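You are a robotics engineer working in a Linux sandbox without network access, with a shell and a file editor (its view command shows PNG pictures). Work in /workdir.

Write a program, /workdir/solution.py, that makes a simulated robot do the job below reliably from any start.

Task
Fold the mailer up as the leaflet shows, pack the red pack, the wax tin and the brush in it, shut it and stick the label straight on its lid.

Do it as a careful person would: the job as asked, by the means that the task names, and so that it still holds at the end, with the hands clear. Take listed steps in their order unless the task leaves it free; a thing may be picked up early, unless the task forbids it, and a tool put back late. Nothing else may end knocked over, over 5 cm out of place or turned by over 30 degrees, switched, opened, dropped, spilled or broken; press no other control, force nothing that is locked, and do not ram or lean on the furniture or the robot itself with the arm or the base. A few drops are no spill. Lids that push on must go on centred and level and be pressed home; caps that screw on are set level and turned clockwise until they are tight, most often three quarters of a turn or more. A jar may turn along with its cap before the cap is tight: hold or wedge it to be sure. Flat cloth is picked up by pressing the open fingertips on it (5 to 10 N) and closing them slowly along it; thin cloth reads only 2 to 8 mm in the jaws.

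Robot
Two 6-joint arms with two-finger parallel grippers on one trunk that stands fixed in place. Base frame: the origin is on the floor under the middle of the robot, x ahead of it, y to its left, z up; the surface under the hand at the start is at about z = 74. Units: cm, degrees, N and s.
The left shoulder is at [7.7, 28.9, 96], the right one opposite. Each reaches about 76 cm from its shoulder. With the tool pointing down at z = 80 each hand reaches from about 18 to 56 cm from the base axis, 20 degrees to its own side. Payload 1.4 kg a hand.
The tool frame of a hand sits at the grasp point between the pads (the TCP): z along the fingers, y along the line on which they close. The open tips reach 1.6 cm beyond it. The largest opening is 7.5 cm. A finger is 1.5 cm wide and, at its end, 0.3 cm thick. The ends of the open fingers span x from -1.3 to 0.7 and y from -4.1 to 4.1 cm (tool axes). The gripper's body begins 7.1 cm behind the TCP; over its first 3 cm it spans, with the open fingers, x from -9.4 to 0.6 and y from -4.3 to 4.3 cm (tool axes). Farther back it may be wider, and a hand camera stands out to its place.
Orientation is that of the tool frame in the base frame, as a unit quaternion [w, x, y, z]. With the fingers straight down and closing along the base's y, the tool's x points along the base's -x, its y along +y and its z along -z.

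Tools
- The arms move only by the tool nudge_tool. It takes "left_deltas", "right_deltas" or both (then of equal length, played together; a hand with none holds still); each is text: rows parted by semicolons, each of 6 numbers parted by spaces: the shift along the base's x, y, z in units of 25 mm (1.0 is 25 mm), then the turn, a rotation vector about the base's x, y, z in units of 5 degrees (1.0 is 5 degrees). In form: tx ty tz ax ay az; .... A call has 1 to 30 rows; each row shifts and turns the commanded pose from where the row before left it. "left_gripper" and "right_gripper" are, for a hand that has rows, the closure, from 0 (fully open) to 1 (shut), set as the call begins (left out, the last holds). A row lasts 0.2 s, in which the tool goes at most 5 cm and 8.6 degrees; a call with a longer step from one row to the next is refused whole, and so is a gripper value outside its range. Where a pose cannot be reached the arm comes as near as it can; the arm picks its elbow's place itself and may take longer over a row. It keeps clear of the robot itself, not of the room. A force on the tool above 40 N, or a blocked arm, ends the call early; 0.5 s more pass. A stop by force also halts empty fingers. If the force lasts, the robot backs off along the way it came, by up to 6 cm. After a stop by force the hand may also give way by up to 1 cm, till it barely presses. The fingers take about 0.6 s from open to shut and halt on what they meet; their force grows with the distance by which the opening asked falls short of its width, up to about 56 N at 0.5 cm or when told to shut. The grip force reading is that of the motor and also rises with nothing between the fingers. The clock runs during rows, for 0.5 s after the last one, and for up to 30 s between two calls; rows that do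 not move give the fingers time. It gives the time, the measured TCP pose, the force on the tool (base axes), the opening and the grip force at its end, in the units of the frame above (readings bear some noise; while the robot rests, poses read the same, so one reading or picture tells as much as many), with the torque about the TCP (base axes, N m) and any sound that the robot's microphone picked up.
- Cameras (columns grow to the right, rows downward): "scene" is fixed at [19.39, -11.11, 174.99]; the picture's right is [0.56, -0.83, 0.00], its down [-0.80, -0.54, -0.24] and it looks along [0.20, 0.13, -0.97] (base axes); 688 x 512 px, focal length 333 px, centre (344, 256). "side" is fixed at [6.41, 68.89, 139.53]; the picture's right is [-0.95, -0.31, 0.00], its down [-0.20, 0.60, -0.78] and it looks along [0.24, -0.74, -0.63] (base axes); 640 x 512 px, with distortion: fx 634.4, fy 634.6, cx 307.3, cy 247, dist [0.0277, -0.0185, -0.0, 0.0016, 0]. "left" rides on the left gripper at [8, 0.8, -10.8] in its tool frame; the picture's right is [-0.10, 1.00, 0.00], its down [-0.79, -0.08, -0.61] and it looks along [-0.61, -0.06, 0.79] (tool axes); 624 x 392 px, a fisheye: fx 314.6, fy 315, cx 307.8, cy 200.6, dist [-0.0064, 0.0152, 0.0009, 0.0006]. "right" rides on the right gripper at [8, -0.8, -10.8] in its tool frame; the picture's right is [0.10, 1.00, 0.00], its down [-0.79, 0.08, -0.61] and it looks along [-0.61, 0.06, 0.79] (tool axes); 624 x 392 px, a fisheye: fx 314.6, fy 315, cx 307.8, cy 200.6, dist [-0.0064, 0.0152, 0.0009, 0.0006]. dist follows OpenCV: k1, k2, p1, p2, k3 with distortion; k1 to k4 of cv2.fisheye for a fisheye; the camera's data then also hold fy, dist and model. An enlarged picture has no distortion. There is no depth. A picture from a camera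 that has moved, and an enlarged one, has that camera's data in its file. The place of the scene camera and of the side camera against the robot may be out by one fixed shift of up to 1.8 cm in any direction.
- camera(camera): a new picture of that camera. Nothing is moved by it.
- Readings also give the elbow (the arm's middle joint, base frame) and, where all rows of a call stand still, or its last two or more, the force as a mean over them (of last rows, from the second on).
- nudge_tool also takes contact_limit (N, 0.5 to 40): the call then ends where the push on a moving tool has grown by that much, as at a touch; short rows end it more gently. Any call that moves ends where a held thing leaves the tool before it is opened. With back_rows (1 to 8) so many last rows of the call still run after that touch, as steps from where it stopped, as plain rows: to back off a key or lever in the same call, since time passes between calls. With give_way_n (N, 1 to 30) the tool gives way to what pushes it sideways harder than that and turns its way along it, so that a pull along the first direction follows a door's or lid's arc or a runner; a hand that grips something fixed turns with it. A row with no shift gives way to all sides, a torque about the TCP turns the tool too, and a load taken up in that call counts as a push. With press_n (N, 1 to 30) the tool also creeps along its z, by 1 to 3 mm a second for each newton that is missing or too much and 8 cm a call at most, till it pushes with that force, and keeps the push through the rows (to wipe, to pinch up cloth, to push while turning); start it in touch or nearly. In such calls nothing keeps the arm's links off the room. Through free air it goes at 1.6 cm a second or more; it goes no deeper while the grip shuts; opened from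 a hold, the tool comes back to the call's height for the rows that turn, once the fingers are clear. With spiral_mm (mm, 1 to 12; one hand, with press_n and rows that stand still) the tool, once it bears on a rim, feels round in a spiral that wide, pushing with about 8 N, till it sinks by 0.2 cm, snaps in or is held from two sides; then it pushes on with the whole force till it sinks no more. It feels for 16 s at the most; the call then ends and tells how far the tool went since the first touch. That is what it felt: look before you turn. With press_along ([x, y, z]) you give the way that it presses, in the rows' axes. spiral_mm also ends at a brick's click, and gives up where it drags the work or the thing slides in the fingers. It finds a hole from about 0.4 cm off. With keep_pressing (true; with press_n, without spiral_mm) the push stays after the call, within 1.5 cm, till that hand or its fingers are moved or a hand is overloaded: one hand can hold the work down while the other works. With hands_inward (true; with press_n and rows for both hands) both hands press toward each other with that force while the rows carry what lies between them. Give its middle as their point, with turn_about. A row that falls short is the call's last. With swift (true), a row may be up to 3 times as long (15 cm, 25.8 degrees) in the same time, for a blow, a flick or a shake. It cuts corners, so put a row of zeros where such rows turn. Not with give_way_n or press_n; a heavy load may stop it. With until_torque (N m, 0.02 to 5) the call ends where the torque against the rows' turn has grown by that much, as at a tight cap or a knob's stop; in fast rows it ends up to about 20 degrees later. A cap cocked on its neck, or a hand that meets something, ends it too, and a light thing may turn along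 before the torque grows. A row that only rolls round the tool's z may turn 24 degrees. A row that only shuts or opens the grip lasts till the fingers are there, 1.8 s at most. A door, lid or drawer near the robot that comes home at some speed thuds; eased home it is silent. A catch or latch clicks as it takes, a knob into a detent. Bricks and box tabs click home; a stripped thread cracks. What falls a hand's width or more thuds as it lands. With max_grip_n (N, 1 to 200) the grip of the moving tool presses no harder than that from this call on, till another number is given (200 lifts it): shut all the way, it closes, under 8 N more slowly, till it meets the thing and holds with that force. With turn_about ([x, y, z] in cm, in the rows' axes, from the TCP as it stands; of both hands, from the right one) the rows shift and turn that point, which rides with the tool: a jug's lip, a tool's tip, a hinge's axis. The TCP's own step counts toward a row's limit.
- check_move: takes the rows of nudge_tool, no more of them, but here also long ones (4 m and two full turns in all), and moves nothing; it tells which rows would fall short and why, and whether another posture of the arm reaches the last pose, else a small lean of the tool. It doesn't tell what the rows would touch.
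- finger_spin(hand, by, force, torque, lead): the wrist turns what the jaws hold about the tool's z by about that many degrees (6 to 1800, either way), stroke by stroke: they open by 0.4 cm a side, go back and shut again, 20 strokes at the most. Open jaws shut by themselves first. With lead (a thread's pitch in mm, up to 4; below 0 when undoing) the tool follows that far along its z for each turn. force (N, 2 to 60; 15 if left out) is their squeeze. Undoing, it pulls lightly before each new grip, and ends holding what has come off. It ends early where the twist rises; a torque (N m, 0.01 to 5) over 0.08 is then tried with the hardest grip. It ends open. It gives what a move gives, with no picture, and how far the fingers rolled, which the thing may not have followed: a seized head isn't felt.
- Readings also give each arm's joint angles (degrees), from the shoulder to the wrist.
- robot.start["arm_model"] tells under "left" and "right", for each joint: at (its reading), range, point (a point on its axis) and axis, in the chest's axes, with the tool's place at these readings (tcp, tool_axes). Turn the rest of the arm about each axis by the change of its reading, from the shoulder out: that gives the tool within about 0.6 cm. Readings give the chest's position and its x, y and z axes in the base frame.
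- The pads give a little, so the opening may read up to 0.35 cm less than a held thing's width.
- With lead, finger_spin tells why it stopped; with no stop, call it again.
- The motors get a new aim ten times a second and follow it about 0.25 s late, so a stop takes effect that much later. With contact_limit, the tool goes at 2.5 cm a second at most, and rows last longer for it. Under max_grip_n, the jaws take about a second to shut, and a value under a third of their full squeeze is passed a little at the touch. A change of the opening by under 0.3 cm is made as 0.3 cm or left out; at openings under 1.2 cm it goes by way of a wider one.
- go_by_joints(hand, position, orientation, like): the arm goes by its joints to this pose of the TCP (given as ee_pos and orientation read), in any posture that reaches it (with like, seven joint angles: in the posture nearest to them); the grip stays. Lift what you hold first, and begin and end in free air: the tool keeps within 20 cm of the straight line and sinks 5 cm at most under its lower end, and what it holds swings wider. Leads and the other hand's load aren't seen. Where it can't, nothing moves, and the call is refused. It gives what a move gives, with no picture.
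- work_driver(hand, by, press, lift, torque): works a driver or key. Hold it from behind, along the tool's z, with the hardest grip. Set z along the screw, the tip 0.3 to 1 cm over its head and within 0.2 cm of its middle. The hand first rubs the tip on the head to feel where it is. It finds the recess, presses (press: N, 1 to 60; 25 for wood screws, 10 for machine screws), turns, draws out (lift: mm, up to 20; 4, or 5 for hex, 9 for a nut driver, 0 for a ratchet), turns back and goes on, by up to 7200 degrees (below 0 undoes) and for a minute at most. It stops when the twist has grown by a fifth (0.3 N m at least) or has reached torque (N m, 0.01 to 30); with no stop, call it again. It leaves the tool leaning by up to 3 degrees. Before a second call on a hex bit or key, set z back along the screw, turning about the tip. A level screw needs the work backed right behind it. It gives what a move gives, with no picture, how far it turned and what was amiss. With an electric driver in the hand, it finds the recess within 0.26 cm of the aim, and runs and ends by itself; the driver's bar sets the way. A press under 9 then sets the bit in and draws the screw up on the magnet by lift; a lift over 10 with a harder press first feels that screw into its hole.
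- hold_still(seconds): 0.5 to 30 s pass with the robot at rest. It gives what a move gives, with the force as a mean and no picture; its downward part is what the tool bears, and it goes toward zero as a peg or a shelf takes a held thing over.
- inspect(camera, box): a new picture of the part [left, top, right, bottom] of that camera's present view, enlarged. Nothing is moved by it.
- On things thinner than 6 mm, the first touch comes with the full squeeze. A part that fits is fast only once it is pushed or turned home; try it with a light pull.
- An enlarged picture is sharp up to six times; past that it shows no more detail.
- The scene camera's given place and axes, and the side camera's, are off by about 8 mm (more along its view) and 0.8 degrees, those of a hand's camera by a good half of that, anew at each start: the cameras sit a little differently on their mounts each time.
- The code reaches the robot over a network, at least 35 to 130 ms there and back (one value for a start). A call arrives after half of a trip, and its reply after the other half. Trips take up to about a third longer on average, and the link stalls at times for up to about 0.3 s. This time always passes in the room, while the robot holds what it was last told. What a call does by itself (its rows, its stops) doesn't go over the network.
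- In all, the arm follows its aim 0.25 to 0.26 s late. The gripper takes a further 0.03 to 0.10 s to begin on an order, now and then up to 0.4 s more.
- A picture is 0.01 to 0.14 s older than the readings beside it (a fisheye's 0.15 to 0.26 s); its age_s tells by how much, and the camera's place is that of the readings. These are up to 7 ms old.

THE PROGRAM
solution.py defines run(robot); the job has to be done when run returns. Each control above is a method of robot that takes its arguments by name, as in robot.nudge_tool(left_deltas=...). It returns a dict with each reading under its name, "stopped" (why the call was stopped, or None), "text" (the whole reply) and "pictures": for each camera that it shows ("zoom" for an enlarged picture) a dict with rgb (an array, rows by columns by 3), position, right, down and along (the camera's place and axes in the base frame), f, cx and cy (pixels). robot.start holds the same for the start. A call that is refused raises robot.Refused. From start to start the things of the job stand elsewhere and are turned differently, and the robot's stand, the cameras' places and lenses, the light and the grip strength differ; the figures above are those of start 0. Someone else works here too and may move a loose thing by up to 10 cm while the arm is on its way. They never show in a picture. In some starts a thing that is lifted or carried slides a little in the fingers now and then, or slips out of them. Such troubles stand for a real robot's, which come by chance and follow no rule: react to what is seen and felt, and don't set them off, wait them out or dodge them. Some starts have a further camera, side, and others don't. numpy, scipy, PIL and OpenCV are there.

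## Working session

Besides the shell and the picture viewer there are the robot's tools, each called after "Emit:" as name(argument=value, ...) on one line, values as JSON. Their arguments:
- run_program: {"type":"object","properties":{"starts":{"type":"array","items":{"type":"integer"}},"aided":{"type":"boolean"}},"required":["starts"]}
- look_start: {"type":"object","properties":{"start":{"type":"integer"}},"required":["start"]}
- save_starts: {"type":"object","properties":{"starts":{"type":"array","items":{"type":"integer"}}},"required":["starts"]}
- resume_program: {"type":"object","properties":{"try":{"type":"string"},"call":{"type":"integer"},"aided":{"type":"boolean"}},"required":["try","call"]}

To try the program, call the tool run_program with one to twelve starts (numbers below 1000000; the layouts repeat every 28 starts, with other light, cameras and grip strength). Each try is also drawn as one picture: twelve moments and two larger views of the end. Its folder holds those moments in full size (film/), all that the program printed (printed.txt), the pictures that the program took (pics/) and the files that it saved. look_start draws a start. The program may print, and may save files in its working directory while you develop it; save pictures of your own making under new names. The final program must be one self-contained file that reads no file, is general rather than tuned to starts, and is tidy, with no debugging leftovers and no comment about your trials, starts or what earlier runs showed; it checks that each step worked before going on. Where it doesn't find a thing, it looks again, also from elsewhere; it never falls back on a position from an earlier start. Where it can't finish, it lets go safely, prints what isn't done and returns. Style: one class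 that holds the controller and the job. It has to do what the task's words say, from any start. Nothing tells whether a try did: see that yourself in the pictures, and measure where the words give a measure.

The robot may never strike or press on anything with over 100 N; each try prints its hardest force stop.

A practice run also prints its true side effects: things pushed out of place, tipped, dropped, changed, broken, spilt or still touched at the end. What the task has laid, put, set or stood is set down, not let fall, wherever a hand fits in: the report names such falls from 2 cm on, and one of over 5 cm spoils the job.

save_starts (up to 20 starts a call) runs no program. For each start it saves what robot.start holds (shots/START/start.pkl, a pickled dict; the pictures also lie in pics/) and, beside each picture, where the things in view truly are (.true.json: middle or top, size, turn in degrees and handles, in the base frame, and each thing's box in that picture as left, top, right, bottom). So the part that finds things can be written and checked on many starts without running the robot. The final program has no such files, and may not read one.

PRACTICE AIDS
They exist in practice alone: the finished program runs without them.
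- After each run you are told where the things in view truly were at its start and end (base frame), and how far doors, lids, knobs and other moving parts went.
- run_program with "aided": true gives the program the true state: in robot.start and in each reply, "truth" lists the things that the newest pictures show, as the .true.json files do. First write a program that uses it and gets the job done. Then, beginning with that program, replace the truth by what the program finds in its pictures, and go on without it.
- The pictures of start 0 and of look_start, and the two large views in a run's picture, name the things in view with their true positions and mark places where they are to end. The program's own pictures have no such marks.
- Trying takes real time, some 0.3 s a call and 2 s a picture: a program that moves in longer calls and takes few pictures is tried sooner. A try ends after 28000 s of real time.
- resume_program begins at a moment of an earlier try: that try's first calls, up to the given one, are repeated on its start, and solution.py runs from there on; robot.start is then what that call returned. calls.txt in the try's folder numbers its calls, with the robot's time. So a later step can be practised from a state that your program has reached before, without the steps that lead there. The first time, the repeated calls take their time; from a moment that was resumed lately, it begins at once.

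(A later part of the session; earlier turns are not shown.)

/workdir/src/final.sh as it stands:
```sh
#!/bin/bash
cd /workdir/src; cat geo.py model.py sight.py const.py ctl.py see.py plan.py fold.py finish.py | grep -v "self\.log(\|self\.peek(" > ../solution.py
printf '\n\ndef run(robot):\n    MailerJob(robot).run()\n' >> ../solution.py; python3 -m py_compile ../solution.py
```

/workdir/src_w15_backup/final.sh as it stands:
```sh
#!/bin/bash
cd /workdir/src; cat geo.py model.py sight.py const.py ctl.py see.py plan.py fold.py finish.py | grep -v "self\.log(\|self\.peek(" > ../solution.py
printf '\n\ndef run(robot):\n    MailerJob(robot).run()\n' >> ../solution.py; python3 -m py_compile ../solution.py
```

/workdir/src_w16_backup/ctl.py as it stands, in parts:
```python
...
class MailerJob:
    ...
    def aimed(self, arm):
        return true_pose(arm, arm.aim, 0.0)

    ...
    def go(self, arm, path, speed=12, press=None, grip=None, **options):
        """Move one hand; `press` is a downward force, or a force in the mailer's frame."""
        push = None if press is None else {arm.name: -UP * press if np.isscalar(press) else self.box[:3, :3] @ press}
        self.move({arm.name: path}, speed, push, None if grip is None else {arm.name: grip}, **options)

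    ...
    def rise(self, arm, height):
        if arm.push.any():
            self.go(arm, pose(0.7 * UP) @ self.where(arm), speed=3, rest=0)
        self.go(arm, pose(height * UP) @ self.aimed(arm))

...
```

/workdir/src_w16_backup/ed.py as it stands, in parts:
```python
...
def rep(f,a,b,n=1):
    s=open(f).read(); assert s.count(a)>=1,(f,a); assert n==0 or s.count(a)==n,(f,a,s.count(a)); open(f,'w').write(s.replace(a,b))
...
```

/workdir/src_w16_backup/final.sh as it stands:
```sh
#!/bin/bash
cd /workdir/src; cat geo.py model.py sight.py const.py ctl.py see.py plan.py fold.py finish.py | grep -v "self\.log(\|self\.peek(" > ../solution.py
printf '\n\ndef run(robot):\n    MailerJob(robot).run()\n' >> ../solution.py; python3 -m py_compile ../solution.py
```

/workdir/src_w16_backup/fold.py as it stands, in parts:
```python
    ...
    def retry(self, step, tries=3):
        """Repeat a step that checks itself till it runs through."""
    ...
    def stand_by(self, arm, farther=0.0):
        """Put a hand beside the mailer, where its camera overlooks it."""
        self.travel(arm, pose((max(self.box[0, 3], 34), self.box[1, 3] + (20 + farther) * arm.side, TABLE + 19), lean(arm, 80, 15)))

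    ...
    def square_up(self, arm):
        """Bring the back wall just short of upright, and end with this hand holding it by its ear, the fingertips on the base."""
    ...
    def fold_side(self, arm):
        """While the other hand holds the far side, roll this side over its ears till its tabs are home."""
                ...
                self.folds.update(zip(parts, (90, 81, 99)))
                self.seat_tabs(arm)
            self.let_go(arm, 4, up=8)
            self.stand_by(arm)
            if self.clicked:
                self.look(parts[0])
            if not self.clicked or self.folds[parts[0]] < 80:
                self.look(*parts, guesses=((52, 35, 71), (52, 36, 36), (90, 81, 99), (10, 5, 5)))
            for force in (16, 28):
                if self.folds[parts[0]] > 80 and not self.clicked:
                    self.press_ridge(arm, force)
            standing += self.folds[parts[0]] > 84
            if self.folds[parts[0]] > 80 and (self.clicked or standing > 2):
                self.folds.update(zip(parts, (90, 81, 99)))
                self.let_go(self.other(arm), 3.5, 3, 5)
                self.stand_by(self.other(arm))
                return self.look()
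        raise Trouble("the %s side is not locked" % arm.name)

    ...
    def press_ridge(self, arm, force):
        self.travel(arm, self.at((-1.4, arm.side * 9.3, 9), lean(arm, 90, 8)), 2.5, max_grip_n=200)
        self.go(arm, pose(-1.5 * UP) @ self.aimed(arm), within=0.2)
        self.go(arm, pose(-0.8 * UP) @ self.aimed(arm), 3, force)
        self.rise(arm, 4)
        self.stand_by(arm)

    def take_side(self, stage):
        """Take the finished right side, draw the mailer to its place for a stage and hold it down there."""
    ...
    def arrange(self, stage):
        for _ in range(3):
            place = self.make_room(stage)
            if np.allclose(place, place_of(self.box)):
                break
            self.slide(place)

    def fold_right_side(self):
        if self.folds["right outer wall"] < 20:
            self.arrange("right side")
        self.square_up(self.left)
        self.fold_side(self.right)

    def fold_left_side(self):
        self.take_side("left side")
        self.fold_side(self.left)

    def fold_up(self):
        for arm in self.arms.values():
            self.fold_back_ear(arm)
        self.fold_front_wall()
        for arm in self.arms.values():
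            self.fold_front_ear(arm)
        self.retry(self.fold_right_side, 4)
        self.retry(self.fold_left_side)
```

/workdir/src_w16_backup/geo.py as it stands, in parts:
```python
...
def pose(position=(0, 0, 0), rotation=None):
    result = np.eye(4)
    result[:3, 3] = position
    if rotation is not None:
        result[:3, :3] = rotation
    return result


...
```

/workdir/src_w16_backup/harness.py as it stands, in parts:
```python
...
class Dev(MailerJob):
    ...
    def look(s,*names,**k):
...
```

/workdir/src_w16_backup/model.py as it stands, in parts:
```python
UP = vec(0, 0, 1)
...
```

View /workdir/tmp/a.png

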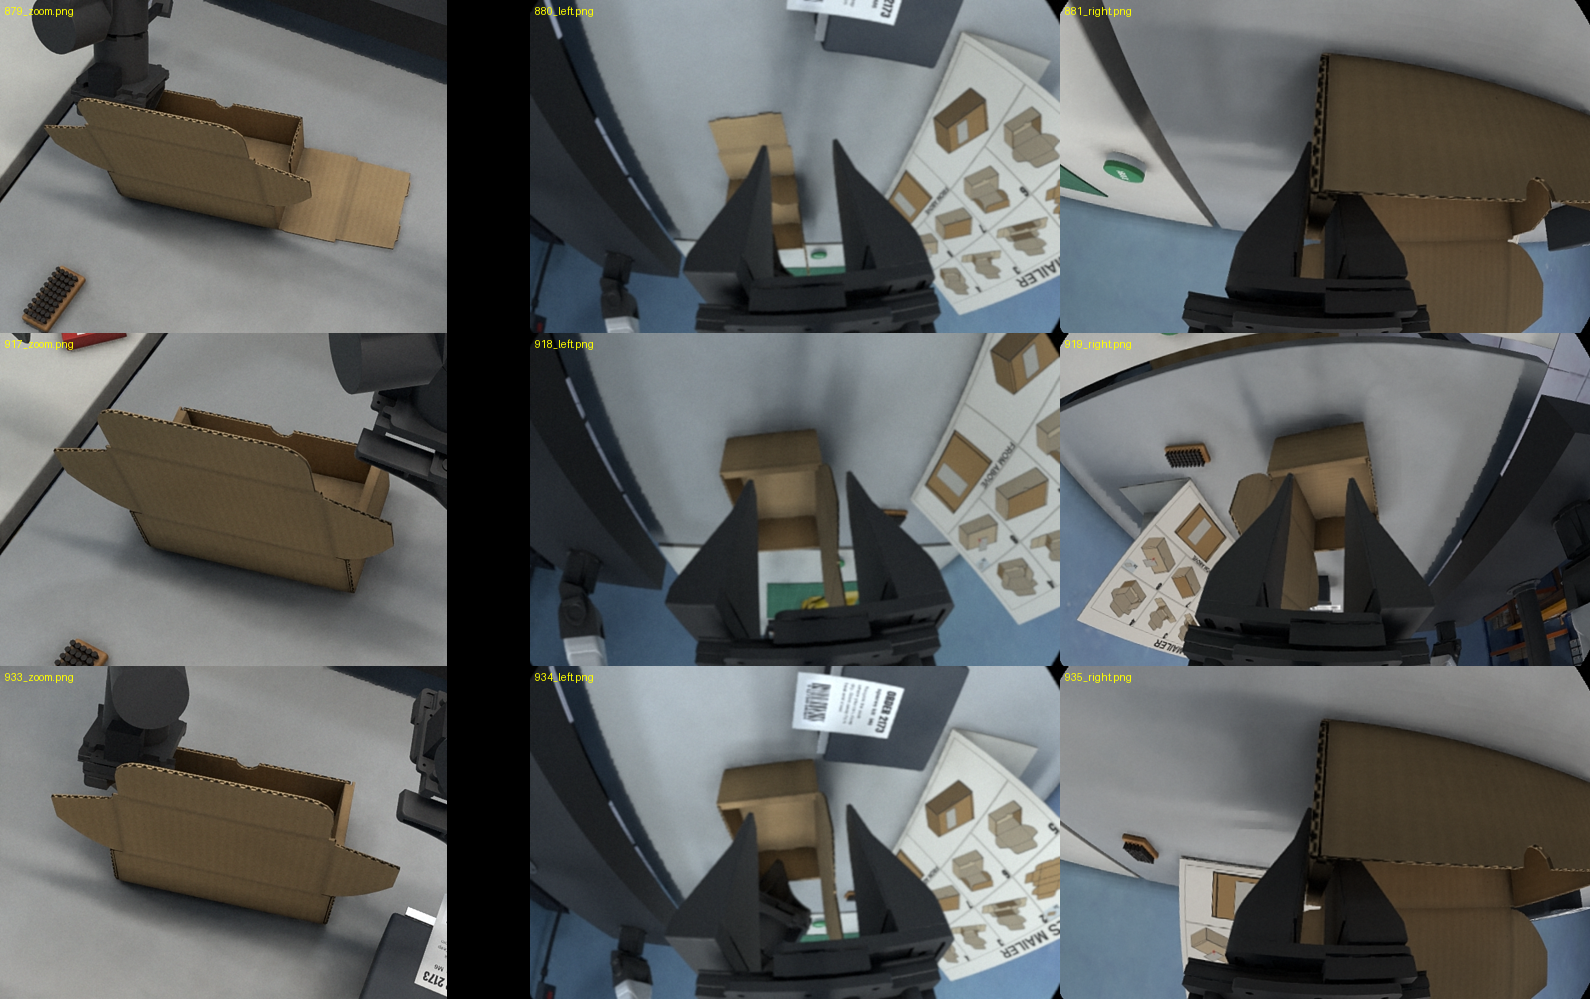

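```bash
cd /workdir/src; cat ed.py; cat > p_.py <<'EOF'
from ed import *
rep('fold.py','''            for force in (16, 28):
                if self.folds[parts[0]] > 80 and not self.clicked:
                    self.press_ridge(arm, force)
''','''            for force in (16, 28):
                if self.folds[parts[0]] > 80 and not self.clicked:
                    with suppress(Trouble):
                        self.press_ridge(arm, force)
                    self.stand_by(arm)
''')
rep('fold.py','''        self.go(arm, pose(-0.8 * UP) @ self.aimed(arm), 3, force)
        self.rise(arm, 4)
        self.stand_by(arm)
''','''        self.go(arm, pose(-0.8 * UP) @ self.aimed(arm), 3, force)
        self.rise(arm, 4)
''')
rep('fold.py','''    def fold_right_side(self):
        if self.folds["right outer wall"] < 20:
            self.arrange("right side")
        self.square_up(self.left)
        self.fold_side(self.right)

    def fold_left_side(self):
        self.take_side("left side")
        self.fold_side(self.left)
''','''    def hold_far_side(self, arm):
        """Let the other hand hold the mailer for the work on this hand's side."""
        if arm is self.left:
            return self.take_side("left side")
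        if self.folds["right outer wall"] < 20:
            self.arrange("right side")
        self.square_up(self.left)

    def lock_side(self, arm):
        name, self.clicked = arm.name + " outer wall", False

        def step():
            if self.clicked:
                self.look(name)
            if not self.clicked or self.folds[name] < 80:
                self.hold_far_side(arm)
                self.fold_side(arm)

        self.retry(step, 4)
''')
rep('fold.py','''        self.retry(self.fold_right_side, 4)
        self.retry(self.fold_left_side)''','''        self.lock_side(self.right)
        self.lock_side(self.left)''')
EOF
python3 p_.py; grep -n "fold_right_side\|fold_left_side" geo.py model.py sight.py const.py ctl.py see.py plan.py fold.py finish.py harness.py e.py; cat e.py; sed -n 1,22p see.py; sed -n '72,$p' see.py
```

```text
import re
def rep(f,a,b,n=1):
    s=open(f).read(); assert s.count(a)>=1,(f,a); assert n==0 or s.count(a)==n,(f,a,s.count(a)); open(f,'w').write(s.replace(a,b))
def put(f,name,text):
    """replace a def (method or function) by text"""
    s=open(f).read(); m=re.search(r'^( *)def %s\(.*?(?=^\1(def |@|# )|^\S|\Z)'%name,s,re.S|re.M); assert m,(f,name)
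    tail=re.search(r'\n*\Z',m[0])[0]
    open(f,'w').write(s[:m.start()]+(text.strip('\n')+tail if text.strip() else '')+s[m.end():])
def go(robot):
    Dev.MAXT=99; Dev.MAXTR=14; Dev.PEEK=False
    s=Dev(robot); t=time.time(); s.run(); print(s.n,round(time.time()-t))

    # Seeing

    def view(self, name, points=None):
        """A new picture of a camera, enlarged around the points if any are given."""
        hidden = [cloud for arm in self.arms.values() for cloud in robot_cover(arm, self.where(arm), arm.name == name)]
        if name in HANDS:
            return make_view(self.robot.camera(camera=name)["pictures"][name], self.camera(self.arms[name]), self.casts[name], hidden)
        if points is None:
            picture = self.robot.camera(camera=name)["pictures"][name]
        else:
            whole = self.robot.start["pictures"][name]
            pixels = project(whole, self.scene_error @ camera_pose(whole), points)
            size = vec(*whole["rgb"].shape[1::-1])
            low = np.clip(pixels.min(0) - 0.05 * whole["f"], 0, size - 60)
            high = np.clip(pixels.max(0) + 0.05 * whole["f"], low + 60, size)
            picture = self.robot.inspect(camera=name, box=[int(x) for x in (*low, *high)])["pictures"]["zoom"]
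        return make_view(picture, self.scene_error @ camera_pose(picture), self.casts[name], hidden)

    def camera(self, arm):
        return self.where(arm) @ shifted(arm.mount, arm.errors[6:12])

            raise Trouble("the views of the mailer do not agree")
        self.calibrate_scene()
        self.park(self.left)
        self.calibrate_scene()

    def calibrate_scene(self):
        rims = carry(self.box, mailer_rims(self.folds))
        view = self.view("scene", rims[:, 0])
        fit = place_camera(view, rims, 2)
        self.log('scene', fit.count, fit.share, fit.terms)
        if fit.count > 100 and fit.share > 0.8:
            self.scene_error = fit.camera @ inverse(camera_pose(view.picture))
            self.cameras = ("scene", *HANDS)

    def solve_errors(self, sightings):
        loads = [weight_torques(arm, angles) for arm, angles, *_ in sightings]

        def misses(terms):
            box, errors = on_table(*terms[:3]), dict(zip(HANDS, terms[3:].reshape(2, -1)))
            found = [(errors[name] - ERROR_MEAN) / ERROR_SPREAD for name in HANDS]
            mounts = {name: shifted(arm.mount, errors[name][6:12]) for name, arm in self.arms.items()}
            for (arm, angles, way, camera, weight), load in zip(sightings, loads):
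                found.append(weight @ difference(true_pose(arm, angles, way, errors[arm.name], load) @ mounts[arm.name], box @ camera))
            for name, arm in self.arms.items():
                if arm.tips is not None:
                    found.append((project(self.robot.start["pictures"][name], mounts[name], FINGER_ENDS) - arm.tips).ravel())
            return np.concatenate(found)

        best = least_squares(misses, np.r_[place_of(self.box), self.left.errors, self.right.errors], loss="soft_l1", f_scale=2, ftol=1e-3)
        self.box, (self.left.errors, self.right.errors) = on_table(*best.x[:3]), best.x[3:].reshape(2, -1)
        return np.sqrt(np.mean(best.fun ** 2))

    def scan(self, arm):
        """Views of this arm's half of the table, each time from somewhat other places."""
        views, aside = [], pose(next(self.scan_shifts))
        for x, y, yaw in SURVEY_POSES:
            with suppress(Trouble):
                self.travel(arm, pose((x, y * arm.side, 95), lean(arm, yaw, 10)) @ aside, 7.5, max_grip_n=200)
                views.append(self.view(arm.name))
        if self.folds["back wall"] > 80:
            self.hover(arm, carry(self.box, (-1, 0, 3)))
            views.append(self.view(arm.name))
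        self.park(arm)
        return views

    def survey(self):
        """Find the label feeder, the leaflet and the things to pack."""
        views = self.scan(self.left) + self.scan(self.right) + [self.view(name) for name in self.cameras[:-2]]
        left = GRID[..., 1] > self.box[1, 3] + 8
        for name in ("label feeder", *ITEMS):
            frame = find_thing(views, name, ~left if name in ITEMS else left & (GRID[..., 0] > 22))
            if frame is not None:
                self.things[name] = frame
        if "label feeder" not in self.things:
            raise Trouble("the label feeder was not found")
        loose = [self.mailer_points(self.box)] + [carry(self.things[name], solid_points(name)) for name in ITEMS if name in self.things]
        self.bare = (top_view(views, "table", 0) > 0.5) | (KDTree(np.vstack(loose)).query(GRID)[0] < 2)
        self.things["leaflet"] = find_leaflet(views, self.box)
        self.sight_feeder()
        self.park(self.left)

    def hover(self, arm, point):
        """Bring a hand over a point, with its camera on it."""
        obstacles, heading = self.obstacles(arm), heading_of(point - arm.points[0])
        for distance in (11, 17):
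            for yaw, pitch in ((0, np.clip(point[0] - 42, 5, 25)), (40, 5), (80, 5), (0, 40), (40, -15), (80, -15)):
                rotation = lean(arm, yaw - arm.side * heading, pitch)
                goal = pose(point - rotation @ (-0.5, 0, distance), rotation)
                angles = self.postures(arm, goal)
                if angles is not None and angles[2] < 140 and room(arm, angles, 7.5, obstacles) > 2:
                    return self.travel(arm, goal, 7.5, max_grip_n=200)

    def has_moved(self, name):
        """Whether the right hand's camera misses an item at the place where it was seen."""
        frame, share = fit_solid([self.view("right")], name, [place_of(self.things[name])])
        self.log('there', name, round(share, 2), (frame - self.things[name])[:2, 3].round(1))
        return share < 0.12 or np.linalg.norm((frame - self.things[name])[:2, 3]) > 1.2

    def lies_inside(self, name):
        """Whether the mailer is folded up and an item is seen in it."""
        if self.folds["left outer wall"] < 80:
            return False
        views = []
        for v in (-4, 4):
            with suppress(Trouble):
                self.hover(self.right, carry(self.box, (-1, v, 3)))
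                views.append(self.view("right"))
        self.park(self.right)
        views += [self.view(camera, self.mailer_points(self.box)) for camera in self.cameras[:-2]]
        inside, opening = (carry(self.box, block((-4.8, 4.8), (-8.2, 8.2), heights)) for heights in ((0, 4), 6))
        self.log('inside', name, [round(area_of(view, name, inside, opening), 1) for view in views])
        return any(area_of(view, name, inside, opening) > 3 for view in views)

    def locate(self, name):
        """Look at an item from close by; if it is not there any more, look for it in the mailer and all over the table."""
        arm = self.right
        for _ in range(4):
            frame = None
            if name in self.things:
                self.hover(arm, carry(self.things[name], UP))
                frame = find_thing([self.view(arm.name)], name, np.linalg.norm(GRID - self.things[name][:3, 3], axis=-1) < 14)
            if frame is not None and np.hypot(*(frame - self.things[name])[:2, 3]) < 2.5:
                self.things[name] = frame
                return
            self.log('MISSED', name)
            self.things.pop(name, None)
            if self.lies_inside(name):
                self.things[name] = self.box
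                return
            if frame is None:
                frame = find_thing(self.scan(arm) + [self.view(camera) for camera in self.cameras[:-2]], name, True)
            if frame is not None:
                self.things[name] = frame
        raise Trouble("the %s was not found" % name)

    def locate_items(self, but=None):
        """Make sure of the items on the table before anything is put among them."""
        for name in ITEMS:
            if name in self.things and name != but:
                with suppress(Trouble):
                    self.locate(name)
```

```bash
cd /workdir/src; ./final.sh; cd ..; diff final_v2.py solution.py; python3 -m pyflakes solution.py 2>&1 | head; cp solution.py final_v3.py
```

```text
1722c1722,1724
<                     self.press_ridge(arm, force)
---
>                     with suppress(Trouble):
>                         self.press_ridge(arm, force)
>                     self.stand_by(arm)
1740d1741
<         self.stand_by(arm)
1777c1778,1781
<     def fold_right_side(self):
---
>     def hold_far_side(self, arm):
>         """Let the other hand hold the mailer for the work on this hand's side."""
>         if arm is self.left:
>             return self.take_side("left side")
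1781d1784
<         self.fold_side(self.right)
1783,1785c1786,1796
<     def fold_left_side(self):
<         self.take_side("left side")
<         self.fold_side(self.left)
---
>     def lock_side(self, arm):
>         name, self.clicked = arm.name + " outer wall", False
> 
>         def step():
>             if self.clicked:
>                 self.look(name)
>             if not self.clicked or self.folds[name] < 80:
>                 self.hold_far_side(arm)
>                 self.fold_side(arm)
> 
>         self.retry(step, 4)
1793,1794c1804,1805
<         self.retry(self.fold_right_side, 4)
<         self.retry(self.fold_left_side)
---
>         self.lock_side(self.right)
>         self.lock_side(self.left)
python3.13: No module named pyflakes
```

Emit:
run_program(starts=[225,236,237,238,239,240,241,242,243,244,245,246])

```text
start 225: the program ran to its end; ended at 2109 s after 1190 calls; force stops 0; side effects: none; picture: runs/156_start225/film.png
truly, at the start (base frame, cm): mailer middle [26.6, -4.7, 74.1], turned -121.0 degrees; red pack middle [24.3, -34.8, 74.8], turned -85.0 degrees; mailer inside top [27.0, -4.9, 74.3], turned -121.0 degrees; wax tin middle [34.0, -39.0, 74.8], turned -96.0 degrees; brush middle [49.6, -31.2, 74.9], turned 109.0 degrees; label middle [43.6, 18.7, 81.5], turned -90.0 degrees; mailer front wall middle [19.1, -0.2, 74.1], turned to 0.0 degrees (shut 90.0, open 0.0); mailer back wall middle [34.2, -9.2, 74.1], turned to -0.0 degrees (shut 90.0, open 0.0); mailer left outer wall middle [33.3, 6.5, 74.1], turned to -0.0 degrees (shut 90.0, open 0.0); mailer left front ear middle [25.3, 10.1, 74.1], turned to -0.0 degrees (shut 90.0, open 0.0); mailer left back ear middle [40.2, 1.2, 74.1], turned to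 0.0 degrees (shut 90.0, open 0.0); mailer left wall top middle [35.1, 9.5, 74.1], turned to 0.0 degrees (shut 90.0, open 0.0); mailer right lid wing middle [36.0, -23.1, 74.1], turned to 0.0 degrees (shut 90.0, open 0.0); mailer right outer wall middle [20.0, -15.8, 74.1], turned to -0.0 degrees (shut 90.0, open 0.0); mailer right front ear middle [13.0, -10.5, 74.1], turned to -0.0 degrees (shut 90.0, open 0.0); mailer left inner wall middle [36.8, 12.4, 74.1], turned to 0.0 degrees (shut 90.0, open 0.0)
truly, at the end (base frame, cm): mailer middle [41.2, -4.3, 74.1], turned -89.0 degrees; red pack middle [41.4, 1.1, 75.1], turned -86.0 degrees; wax tin middle [41.8, -3.9, 75.1], turned -31.0 degrees; brush middle [41.3, -9.1, 75.2], turned 92.0 degrees; label middle [40.8, -4.8, 80.4], turned -89.0 degrees; mailer right wall top middle [41.3, -13.8, 80.5], turned to 84.3 degrees (shut 90.0, open 0.0); label feeder middle [47.7, 18.7, 77.7], turned -90.0 degrees; mailer right outer wall middle [41.3, -14.1, 77.3], turned to 89.6 degrees (shut 90.0, open 0.0); mailer right inner wall middle [41.3, -13.4, 77.4], turned to 95.0 degrees (shut 90.0, open 0.0); mailer right lid wing middle [41.4, -12.4, 78.0], turned to 103.2 degrees (shut 90.0, open 0.0); mailer right back ear middle [44.4, -13.7, 77.1], turned to 89.5 degrees (shut 90.0, open 0.0); mailer left wall top middle [41.1, 5.3, 80.5], turned to 83.1 degrees (shut 90.0, open 0.0); mailer lid middle [41.2, -4.3, 80.2], turned to 91.2 degrees (shut 90.0, open 0.0); mailer front wall middle [35.5, -4.3, 77.3], turned to 89.2 degrees (shut 90.0, open 0.0); mailer tuck flap middle [35.8, -4.3, 77.2], turned to 88.3 degrees (shut 90.0, open 0.0); mailer left front ear middle [37.9, 5.2, 77.2], turned to 89.5 degrees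 (shut 90.0, open 0.0)
truly, parts that move: mailer front wall turns from 90 (shut) to 0 (open) degrees: 0 at the start, 0 to 146.9 on the way, 89.2 at the end; mailer back wall turns from 90 (shut) to 0 (open) degrees: -0 at the start, -0.1 to 91.2 on the way, 91.2 at the end; mailer left outer wall turns from 90 (shut) to 0 (open) degrees: -0 at the start, -0.1 to 90.4 on the way, 89.6 at the end; mailer left front ear turns from 90 (shut) to 0 (open) degrees: -0 at the start, -27.9 to 172 on the way, 89.5 at the end; mailer left back ear turns from 90 (shut) to 0 (open) degrees: 0 at the start, 0 to 167.8 on the way, 89.5 at the end; mailer left wall top turns from 90 (shut) to 0 (open) degrees: 0 at the start, -0.2 to 98.4 on the way, 83.1 at the end; mailer right lid wing turns from 90 (shut) to 0 (open) degrees: 0 at the start, -0.1 to 172 on the way, 103.2 at the end; mailer right outer wall turns from 90 (shut) to 0 (open) degrees: -0 at the start, -0.1 to 90.5 on the way, 89.6 at the end

start 236: the program ran to its end; ended at 1228 s after 712 calls; force stops 0; side effects: none; picture: runs/156_start236/film.png
truly, at the start (base frame, cm): mailer middle [35.5, -0.6, 74.1], turned -96.0 degrees; red pack middle [53.3, -36.0, 74.8], turned 87.0 degrees; mailer inside top [35.8, -0.6, 74.3], turned -96.0 degrees; wax tin middle [35.0, -30.6, 74.8], turned 83.0 degrees; brush middle [65.3, -17.8, 74.9], turned 82.0 degrees; label middle [54.4, 34.5, 81.5], turned -73.0 degrees; mailer left front ear middle [28.2, 12.3, 74.1], turned to -0.0 degrees (shut 90.0, open 0.0); mailer front wall middle [26.7, 0.4, 74.1], turned to -0.0 degrees (shut 90.0, open 0.0); mailer right inner wall middle [33.2, -20.4, 74.1], turned to 0.0 degrees (shut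 90.0, open 0.0); mailer left outer wall middle [36.9, 12.4, 74.1], turned to -0.0 degrees (shut 90.0, open 0.0); mailer right wall top middle [33.6, -17.0, 74.1], turned to 0.0 degrees (shut 90.0, open 0.0); mailer left wall top middle [37.3, 15.8, 74.1], turned to 0.0 degrees (shut 90.0, open 0.0); mailer right outer wall middle [34.0, -13.5, 74.1], turned to -0.0 degrees (shut 90.0, open 0.0); mailer right back ear middle [42.7, -13.5, 74.1], turned to 0.0 degrees (shut 90.0, open 0.0); mailer left inner wall middle [37.7, 19.2, 74.1], turned to 0.0 degrees (shut 90.0, open 0.0); mailer right front ear middle [25.5, -11.5, 74.1], turned to -0.0 degrees (shut 90.0, open 0.0)
truly, at the end (base frame, cm): mailer middle [41.8, -5.3, 74.1], turned -87.0 degrees; red pack middle [42.0, 0.1, 75.1], turned 88.0 degrees; mailer inside top [42.2, -5.3, 74.3], turned -87.0 degrees; wax tin middle [41.6, -4.7, 75.1], turned 167.0 degrees; brush middle [41.9, -10.1, 75.2], turned 94.0 degrees; label middle [41.8, -5.7, 80.4], turned -85.0 degrees; mailer right wall top middle [42.3, -14.8, 80.5], turned to 83.0 degrees (shut 90.0, open 0.0); mailer right front ear middle [39.1, -15.0, 77.2], turned to 89.5 degrees (shut 90.0, open 0.0); label feeder middle [58.2, 35.7, 77.7], turned -73.0 degrees; mailer right outer wall middle [42.3, -15.2, 77.3], turned to 89.6 degrees (shut 90.0, open 0.0); mailer right inner wall middle [42.3, -14.5, 77.4], turned to 96.3 degrees (shut 90.0, open 0.0); mailer right lid wing middle [42.3, -13.5, 78.0], turned to 103.3 degrees (shut 90.0, open 0.0); mailer right back ear middle [45.4, -14.6, 77.1], turned to 89.5 degrees (shut 90.0, open 0.0); mailer lid middle [41.8, -5.3, 80.2], turned to 91.2 degrees (shut 90.0, open 0.0); mailer front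 wall middle [36.1, -5.7, 77.3], turned to 89.2 degrees (shut 90.0, open 0.0); mailer tuck flap middle [36.4, -5.6, 77.2], turned to 88.4 degrees (shut 90.0, open 0.0)
truly, parts that move: mailer left front ear turns from 90 (shut) to 0 (open) degrees: -0 at the start, -23.2 to 172 on the way, 89.5 at the end; mailer front wall turns from 90 (shut) to 0 (open) degrees: -0 at the start, -0 to 144.9 on the way, 89.2 at the end; mailer right inner wall turns from 90 (shut) to 0 (open) degrees: 0 at the start, 0 to 108.1 on the way, 96.3 at the end; mailer left outer wall turns from 90 (shut) to 0 (open) degrees: -0 at the start, -0 to 90.5 on the way, 89.6 at the end; mailer right wall top turns from 90 (shut) to 0 (open) degrees: 0 at the start, 0 to 98.9 on the way, 83 at the end; mailer left wall top turns from 90 (shut) to 0 (open) degrees: 0 at the start, 0 to 99.4 on the way, 83.1 at the end; mailer right outer wall turns from 90 (shut) to 0 (open) degrees: -0 at the start, -0 to 90.4 on the way, 89.6 at the end; mailer right back ear turns from 90 (shut) to 0 (open) degrees: 0 at the start, 0 to 170.6 on the way, 89.5 at the end

start 237: the program ran to its end; ended at 1506 s after 870 calls; force stops 1, the hardest at 40 N; side effects: none; picture: runs/156_start237/film.png
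truly, at the start (base frame, cm): mailer middle [38.2, 1.7, 74.1], turned -63.0 degrees; red pack middle [37.6, -28.2, 74.8], turned 65.0 degrees; mailer inside top [38.6, 1.8, 74.3], turned -63.0 degrees; wax tin middle [50.3, -29.4, 74.8], turned -32.0 degrees; brush middle [62.6, -26.1, 74.9], turned 84.0 degrees; label middle [56.5, 32.0, 81.5], turned -54.0 degrees; mailer right front ear middle [36.0, -13.0, 74.1], turned to -0.0 degrees (shut 90.0, open 0.0); mailer left outer wall middle [32.3, 13.2, 74.1], turned to -0.0 degrees (shut 90.0, open 0.0); mailer left wall top middle [30.7, 16.3, 74.1], turned to 0.0 degrees (shut 90.0, open 0.0); mailer left front ear middle [25.1, 8.4, 74.1], turned to -0.0 degrees (shut 90.0, open 0.0); mailer right inner wall middle [47.3, -16.1, 74.1], turned to 0.0 degrees (shut 90.0, open 0.0); mailer right wall top middle [45.8, -13.0, 74.1], turned to 0.0 degrees (shut 90.0, open 0.0); mailer left inner wall middle [29.2, 19.4, 74.1], turned to 0.0 degrees (shut 90.0, open 0.0); mailer right outer wall middle [44.2, -9.9, 74.1], turned to -0.0 degrees (shut 90.0, open 0.0); mailer left back ear middle [40.5, 16.3, 74.1], turned to 0.0 degrees (shut 90.0, open 0.0); mailer front wall middle [30.4, -2.3, 74.1], turned to 0.0 degrees (shut 90.0, open 0.0)
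truly, at the end (base frame, cm): mailer middle [39.9, -7.2, 74.1], turned -87.0 degrees; red pack middle [39.9, -1.8, 75.1], turned 92.0 degrees; mailer inside top [40.3, -7.2, 74.3], turned -87.0 degrees; brush middle [40.2, -11.9, 75.2], turned 92.0 degrees; label middle [40.3, -7.1, 80.4], turned -85.0 degrees; mailer right wall top middle [40.3, -16.7, 80.5], turned to 81.5 degrees (shut 90.0, open 0.0); mailer right front ear middle [37.2, -16.8, 77.2], turned to 89.5 degrees (shut 90.0, open 0.0); mailer right outer wall middle [40.4, -17.0, 77.3], turned to 89.6 degrees (shut 90.0, open 0.0); mailer right inner wall middle [40.3, -16.3, 77.5], turned to 97.8 degrees (shut 90.0, open 0.0); mailer right lid wing middle [40.4, -15.4, 78.0], turned to 103.2 degrees (shut 90.0, open 0.0); mailer right back ear middle [43.4, -16.6, 77.1], turned to 89.5 degrees (shut 90.0, open 0.0); label feeder middle [59.7, 34.4, 77.7], turned -54.0 degrees; mailer lid middle [39.9, -7.2, 80.2], turned to 91.3 degrees (shut 90.0, open 0.0); mailer front wall middle [34.2, -7.5, 77.3], turned to 89.3 degrees (shut 90.0, open 0.0); mailer tuck flap middle [34.5, -7.4, 77.2], turned to 88.3 degrees (shut 90.0, open 0.0); mailer left wall top middle [39.5, 2.3, 80.5], turned to 83.9 degrees (shut 90.0, open 0.0)
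truly, parts that move: mailer right front ear turns from 90 (shut) to 0 (open) degrees: -0 at the start, -49.6 to 172 on the way, 89.5 at the end; mailer left outer wall turns from 90 (shut) to 0 (open) degrees: -0 at the start, -0 to 90.5 on the way, 89.6 at the end; mailer left wall top turns from 90 (shut) to 0 (open) degrees: 0 at the start, 0 to 99.2 on the way, 83.9 at the end; mailer left front ear turns from 90 (shut) to 0 (open) degrees: -0 at the start, -49.6 to 172 on the way, 89.5 at the end; mailer right inner wall turns from 90 (shut) to 0 (open) degrees: 0 at the start, 0 to 100.8 on the way, 97.8 at the end; mailer right wall top turns from 90 (shut) to 0 (open) degrees: 0 at the start, 0 to 99.6 on the way, 81.5 at the end; mailer left inner wall turns from 90 (shut) to 0 (open) degrees: 0 at the start, 0 to 108.3 on the way, 95.4 at the end; mailer right outer wall turns from 90 (shut) to 0 (open) degrees: -0 at the start, -0 to 90.5 on the way, 89.6 at the end

start 238: the program ran to its end; ended at 2186 s after 1223 calls; force stops 1, the hardest at 40 N; side effects: none; picture: runs/156_start238/film.png
truly, at the start (base frame, cm): mailer middle [27.2, 16.4, 74.1], turned -111.0 degrees; red pack middle [52.1, -19.0, 74.8], turned 16.0 degrees; mailer inside top [27.6, 16.3, 74.3], turned -111.0 degrees; wax tin middle [34.4, -13.0, 74.8], turned -175.0 degrees; brush middle [42.8, -9.8, 74.9], turned -169.0 degrees; label middle [32.1, 49.1, 81.5], turned -57.0 degrees; mailer left outer wall middle [31.8, 28.6, 74.1], turned to -0.0 degrees (shut 90.0, open 0.0); mailer left wall top middle [33.0, 31.9, 74.1], turned to 0.0 degrees (shut 90.0, open 0.0); mailer left front ear middle [23.3, 30.7, 74.1], turned to -0.0 degrees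 (shut 90.0, open 0.0); mailer left back ear middle [39.5, 24.6, 74.1], turned to 0.0 degrees (shut 90.0, open 0.0); mailer left inner wall middle [34.2, 35.1, 74.1], turned to 0.0 degrees (shut 90.0, open 0.0); mailer front wall middle [19.0, 19.5, 74.1], turned to 0.0 degrees (shut 90.0, open 0.0); mailer back wall middle [35.5, 13.3, 74.1], turned to -0.0 degrees (shut 90.0, open 0.0); mailer left lid wing middle [47.4, 20.6, 74.1], turned to 0.0 degrees (shut 90.0, open 0.0); mailer lid middle [43.5, 10.3, 74.1], turned to -0.0 degrees (shut 90.0, open 0.0); label feeder middle [35.5, 51.2, 77.7], turned -57.0 degrees
truly, at the end (base frame, cm): mailer middle [41.3, -5.4, 74.1], turned -90.0 degrees; red pack middle [40.8, -0.2, 75.1], turned -87.0 degrees; mailer inside top [41.7, -5.4, 74.3], turned -90.0 degrees; wax tin middle [41.6, -4.9, 75.1], turned 95.0 degrees; brush middle [41.4, -10.2, 75.2], turned 89.0 degrees; label middle [42.9, -5.7, 80.5], turned -91.0 degrees; label feeder middle [35.5, 51.2, 77.7], turned -57.0 degrees; mailer right wall top middle [41.2, -15.0, 80.5], turned to 79.4 degrees (shut 90.0, open 0.0); mailer right front ear middle [38.1, -14.9, 77.2], turned to 89.5 degrees (shut 90.0, open 0.0); mailer right outer wall middle [41.2, -15.3, 77.3], turned to 89.7 degrees (shut 90.0, open 0.0); mailer right inner wall middle [41.2, -14.6, 77.5], turned to 99.8 degrees (shut 90.0, open 0.0); mailer right lid wing middle [41.3, -13.6, 78.0], turned to 103.3 degrees (shut 90.0, open 0.0); mailer right back ear middle [44.3, -15.0, 77.1], turned to 89.5 degrees (shut 90.0, open 0.0); mailer lid middle [41.3, -5.4, 80.2], turned to 91.2 degrees (shut 90.0, open 0.0); mailer front wall middle [35.6, -5.4, 77.3], turned to 89.2 degrees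 (shut 90.0, open 0.0); mailer tuck flap middle [35.9, -5.4, 77.2], turned to 88.4 degrees (shut 90.0, open 0.0)
truly, parts that move: mailer left outer wall turns from 90 (shut) to 0 (open) degrees: -0 at the start, -0.1 to 90.5 on the way, 89.6 at the end; mailer left wall top turns from 90 (shut) to 0 (open) degrees: 0 at the start, 0 to 99.4 on the way, 83.8 at the end; mailer left front ear turns from 90 (shut) to 0 (open) degrees: -0 at the start, -26.5 to 172 on the way, 89.5 at the end; mailer left back ear turns from 90 (shut) to 0 (open) degrees: 0 at the start, 0 to 172 on the way, 89.5 at the end; mailer left inner wall turns from 90 (shut) to 0 (open) degrees: 0 at the start, 0 to 110.6 on the way, 95.5 at the end; mailer front wall turns from 90 (shut) to 0 (open) degrees: 0 at the start, 0 to 146 on the way, 89.2 at the end; mailer back wall turns from 90 (shut) to 0 (open) degrees: -0 at the start, -0 to 92.4 on the way, 91.2 at the end; mailer left lid wing turns from 90 (shut) to 0 (open) degrees: 0 at the start, -0.1 to 172 on the way, 98.1 at the end

start 239: the program ran to its end; ended at 1426 s after 803 calls; force stops 0; side effects: none; picture: runs/156_start239/film.png
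truly, at the start (base frame, cm): mailer middle [33.9, -0.5, 74.1], turned -86.0 degrees; red pack middle [43.0, -28.2, 74.8], turned 28.0 degrees; mailer inside top [34.3, -0.4, 74.3], turned -86.0 degrees; wax tin middle [50.8, -22.3, 74.8], turned -81.0 degrees; brush middle [60.4, -20.0, 74.9], turned 155.0 degrees; label middle [42.4, 31.6, 81.5], turned -95.0 degrees; mailer right inner wall middle [35.2, -20.3, 74.1], turned to 0.0 degrees (shut 90.0, open 0.0); mailer right wall top middle [35.0, -16.9, 74.1], turned to 0.0 degrees (shut 90.0, open 0.0); mailer right outer wall middle [34.7, -13.4, 74.1], turned to -0.0 degrees (shut 90.0, open 0.0); mailer right back ear middle [43.3, -11.9, 74.1], turned to 0.0 degrees (shut 90.0, open 0.0); mailer front wall middle [25.1, -1.0, 74.1], turned to 0.0 degrees (shut 90.0, open 0.0); mailer left front ear middle [24.5, 10.9, 74.1], turned to -0.0 degrees (shut 90.0, open 0.0); mailer right front ear middle [26.0, -13.0, 74.1], turned to -0.0 degrees (shut 90.0, open 0.0); mailer left outer wall middle [33.0, 12.5, 74.1], turned to -0.0 degrees (shut 90.0, open 0.0); mailer right lid wing middle [52.0, -10.3, 74.1], turned to 0.0 degrees (shut 90.0, open 0.0); mailer left wall top middle [32.8, 16.0, 74.1], turned to 0.0 degrees (shut 90.0, open 0.0)
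truly, at the end (base frame, cm): mailer middle [41.9, -5.0, 74.1], turned -92.0 degrees; red pack middle [42.1, 0.4, 75.1], turned 91.0 degrees; mailer inside top [42.3, -5.0, 74.3], turned -92.0 degrees; wax tin middle [42.5, -4.4, 75.1], turned -87.0 degrees; brush middle [42.4, -9.9, 75.2], turned 87.0 degrees; label middle [42.1, -4.9, 80.4], turned -92.0 degrees; label feeder middle [46.4, 31.2, 77.7], turned -95.0 degrees; mailer right wall top middle [41.7, -14.5, 80.5], turned to 82.1 degrees (shut 90.0, open 0.0); mailer right front ear middle [38.5, -14.4, 77.2], turned to 89.5 degrees (shut 90.0, open 0.0); mailer right outer wall middle [41.7, -14.9, 77.3], turned to 89.6 degrees (shut 90.0, open 0.0); mailer right inner wall middle [41.7, -14.2, 77.4], turned to 97.2 degrees (shut 90.0, open 0.0); mailer right lid wing middle [41.8, -13.2, 78.0], turned to 103.3 degrees (shut 90.0, open 0.0); mailer right back ear middle [44.7, -14.6, 77.1], turned to 89.5 degrees (shut 90.0, open 0.0); mailer lid middle [42.0, -5.0, 80.2], turned to 91.2 degrees (shut 90.0, open 0.0); mailer front wall middle [36.3, -4.9, 77.3], turned to 89.2 degrees (shut 90.0, open 0.0); mailer tuck flap middle [36.6, -4.9, 77.2], turned to 88.4 degrees (shut 90.0, open 0.0)
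truly, parts that move: mailer right inner wall turns from 90 (shut) to 0 (open) degrees: 0 at the start, 0 to 100.7 on the way, 97.2 at the end; mailer right wall top turns from 90 (shut) to 0 (open) degrees: 0 at the start, 0 to 97.9 on the way, 82.1 at the end; mailer right outer wall turns from 90 (shut) to 0 (open) degrees: -0 at the start, -0.1 to 90.5 on the way, 89.6 at the end; mailer right back ear turns from 90 (shut) to 0 (open) degrees: 0 at the start, 0 to 168.1 on the way, 89.5 at the end; mailer front wall turns from 90 (shut) to 0 (open) degrees: 0 at the start, 0 to 142.7 on the way, 89.2 at the end; mailer left front ear turns from 90 (shut) to 0 (open) degrees: -0 at the start, -17.3 to 172 on the way, 89.5 at the end; mailer right front ear turns from 90 (shut) to 0 (open) degrees: -0 at the start, -17.3 to 172 on the way, 89.5 at the end; mailer left outer wall turns from 90 (shut) to 0 (open) degrees: -0 at the start, -0 to 90.5 on the way, 89.6 at the end

start 240: the program ran to its end; ended at 1528 s after 858 calls; force stops 0; side effects: none; picture: runs/156_start240/film.png
truly, at the start (base frame, cm): mailer middle [37.0, -2.8, 74.1], turned -85.0 degrees; red pack middle [53.8, -33.6, 74.8], turned -20.0 degrees; mailer inside top [37.4, -2.7, 74.3], turned -85.0 degrees; wax tin middle [41.9, -31.0, 74.8], turned -118.0 degrees; brush middle [43.6, -39.8, 74.9], turned 23.0 degrees; label middle [43.7, 33.6, 81.5], turned -69.0 degrees; mailer left front ear middle [27.3, 8.4, 74.1], turned to -0.0 degrees (shut 90.0, open 0.0); mailer front wall middle [28.2, -3.6, 74.1], turned to 0.0 degrees (shut 90.0, open 0.0); mailer left outer wall middle [35.8, 10.2, 74.1], turned to -0.0 degrees (shut 90.0, open 0.0); mailer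 left wall top middle [35.5, 13.6, 74.1], turned to 0.0 degrees (shut 90.0, open 0.0); mailer left inner wall middle [35.2, 17.1, 74.1], turned to 0.0 degrees (shut 90.0, open 0.0); mailer left back ear middle [44.5, 9.9, 74.1], turned to 0.0 degrees (shut 90.0, open 0.0); mailer back wall middle [45.8, -2.0, 74.1], turned to -0.0 degrees (shut 90.0, open 0.0); mailer right front ear middle [29.4, -15.5, 74.1], turned to -0.0 degrees (shut 90.0, open 0.0); mailer right outer wall middle [38.1, -15.7, 74.1], turned to -0.0 degrees (shut 90.0, open 0.0); mailer left lid wing middle [53.4, 9.7, 74.1], turned to 0.0 degrees (shut 90.0, open 0.0)
truly, at the end (base frame, cm): mailer middle [41.5, -3.7, 74.1], turned -88.0 degrees; red pack middle [41.2, 1.6, 75.1], turned -91.0 degrees; mailer inside top [41.9, -3.7, 74.3], turned -88.0 degrees; wax tin middle [41.7, -3.2, 75.1], turned -94.0 degrees; brush middle [41.6, -8.6, 75.2], turned 91.0 degrees; label middle [41.9, -3.5, 80.4], turned -88.0 degrees; label feeder middle [47.5, 35.0, 77.7], turned -69.0 degrees; mailer right wall top middle [41.8, -13.3, 80.5], turned to 82.0 degrees (shut 90.0, open 0.0); mailer right front ear middle [38.6, -13.3, 77.2], turned to 89.5 degrees (shut 90.0, open 0.0); mailer right outer wall middle [41.8, -13.6, 77.3], turned to 89.6 degrees (shut 90.0, open 0.0); mailer right inner wall middle [41.7, -12.9, 77.4], turned to 97.3 degrees (shut 90.0, open 0.0); mailer right lid wing middle [41.8, -11.9, 78.0], turned to 103.3 degrees (shut 90.0, open 0.0); mailer right back ear middle [44.8, -13.1, 77.1], turned to 89.5 degrees (shut 90.0, open 0.0); mailer left wall top middle [41.2, 5.8, 80.5], turned to 80.2 degrees (shut 90.0, open 0.0); mailer lid middle [41.5, -3.7, 80.2], turned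 to 91.2 degrees (shut 90.0, open 0.0); mailer left front ear middle [38.0, 5.7, 77.2], turned to 89.5 degrees (shut 90.0, open 0.0)
truly, parts that move: mailer left front ear turns from 90 (shut) to 0 (open) degrees: -0 at the start, -31.4 to 172 on the way, 89.5 at the end; mailer front wall turns from 90 (shut) to 0 (open) degrees: 0 at the start, 0 to 147.9 on the way, 89.2 at the end; mailer left outer wall turns from 90 (shut) to 0 (open) degrees: -0 at the start, -0 to 90.4 on the way, 89.6 at the end; mailer left wall top turns from 90 (shut) to 0 (open) degrees: 0 at the start, 0 to 99.2 on the way, 80.2 at the end; mailer left inner wall turns from 90 (shut) to 0 (open) degrees: 0 at the start, 0 to 104.3 on the way, 99 at the end; mailer left back ear turns from 90 (shut) to 0 (open) degrees: 0 at the start, 0 to 171.9 on the way, 89.5 at the end; mailer back wall turns from 90 (shut) to 0 (open) degrees: -0 at the start, -0.3 to 91.2 on the way, 91.2 at the end; mailer right front ear turns from 90 (shut) to 0 (open) degrees: -0 at the start, -31.4 to 172 on the way, 89.5 at the end

start 241: the program ran to its end; ended at 1538 s after 890 calls; force stops 1, the hardest at 43 N; side effects: none; picture: runs/156_start241/film.png
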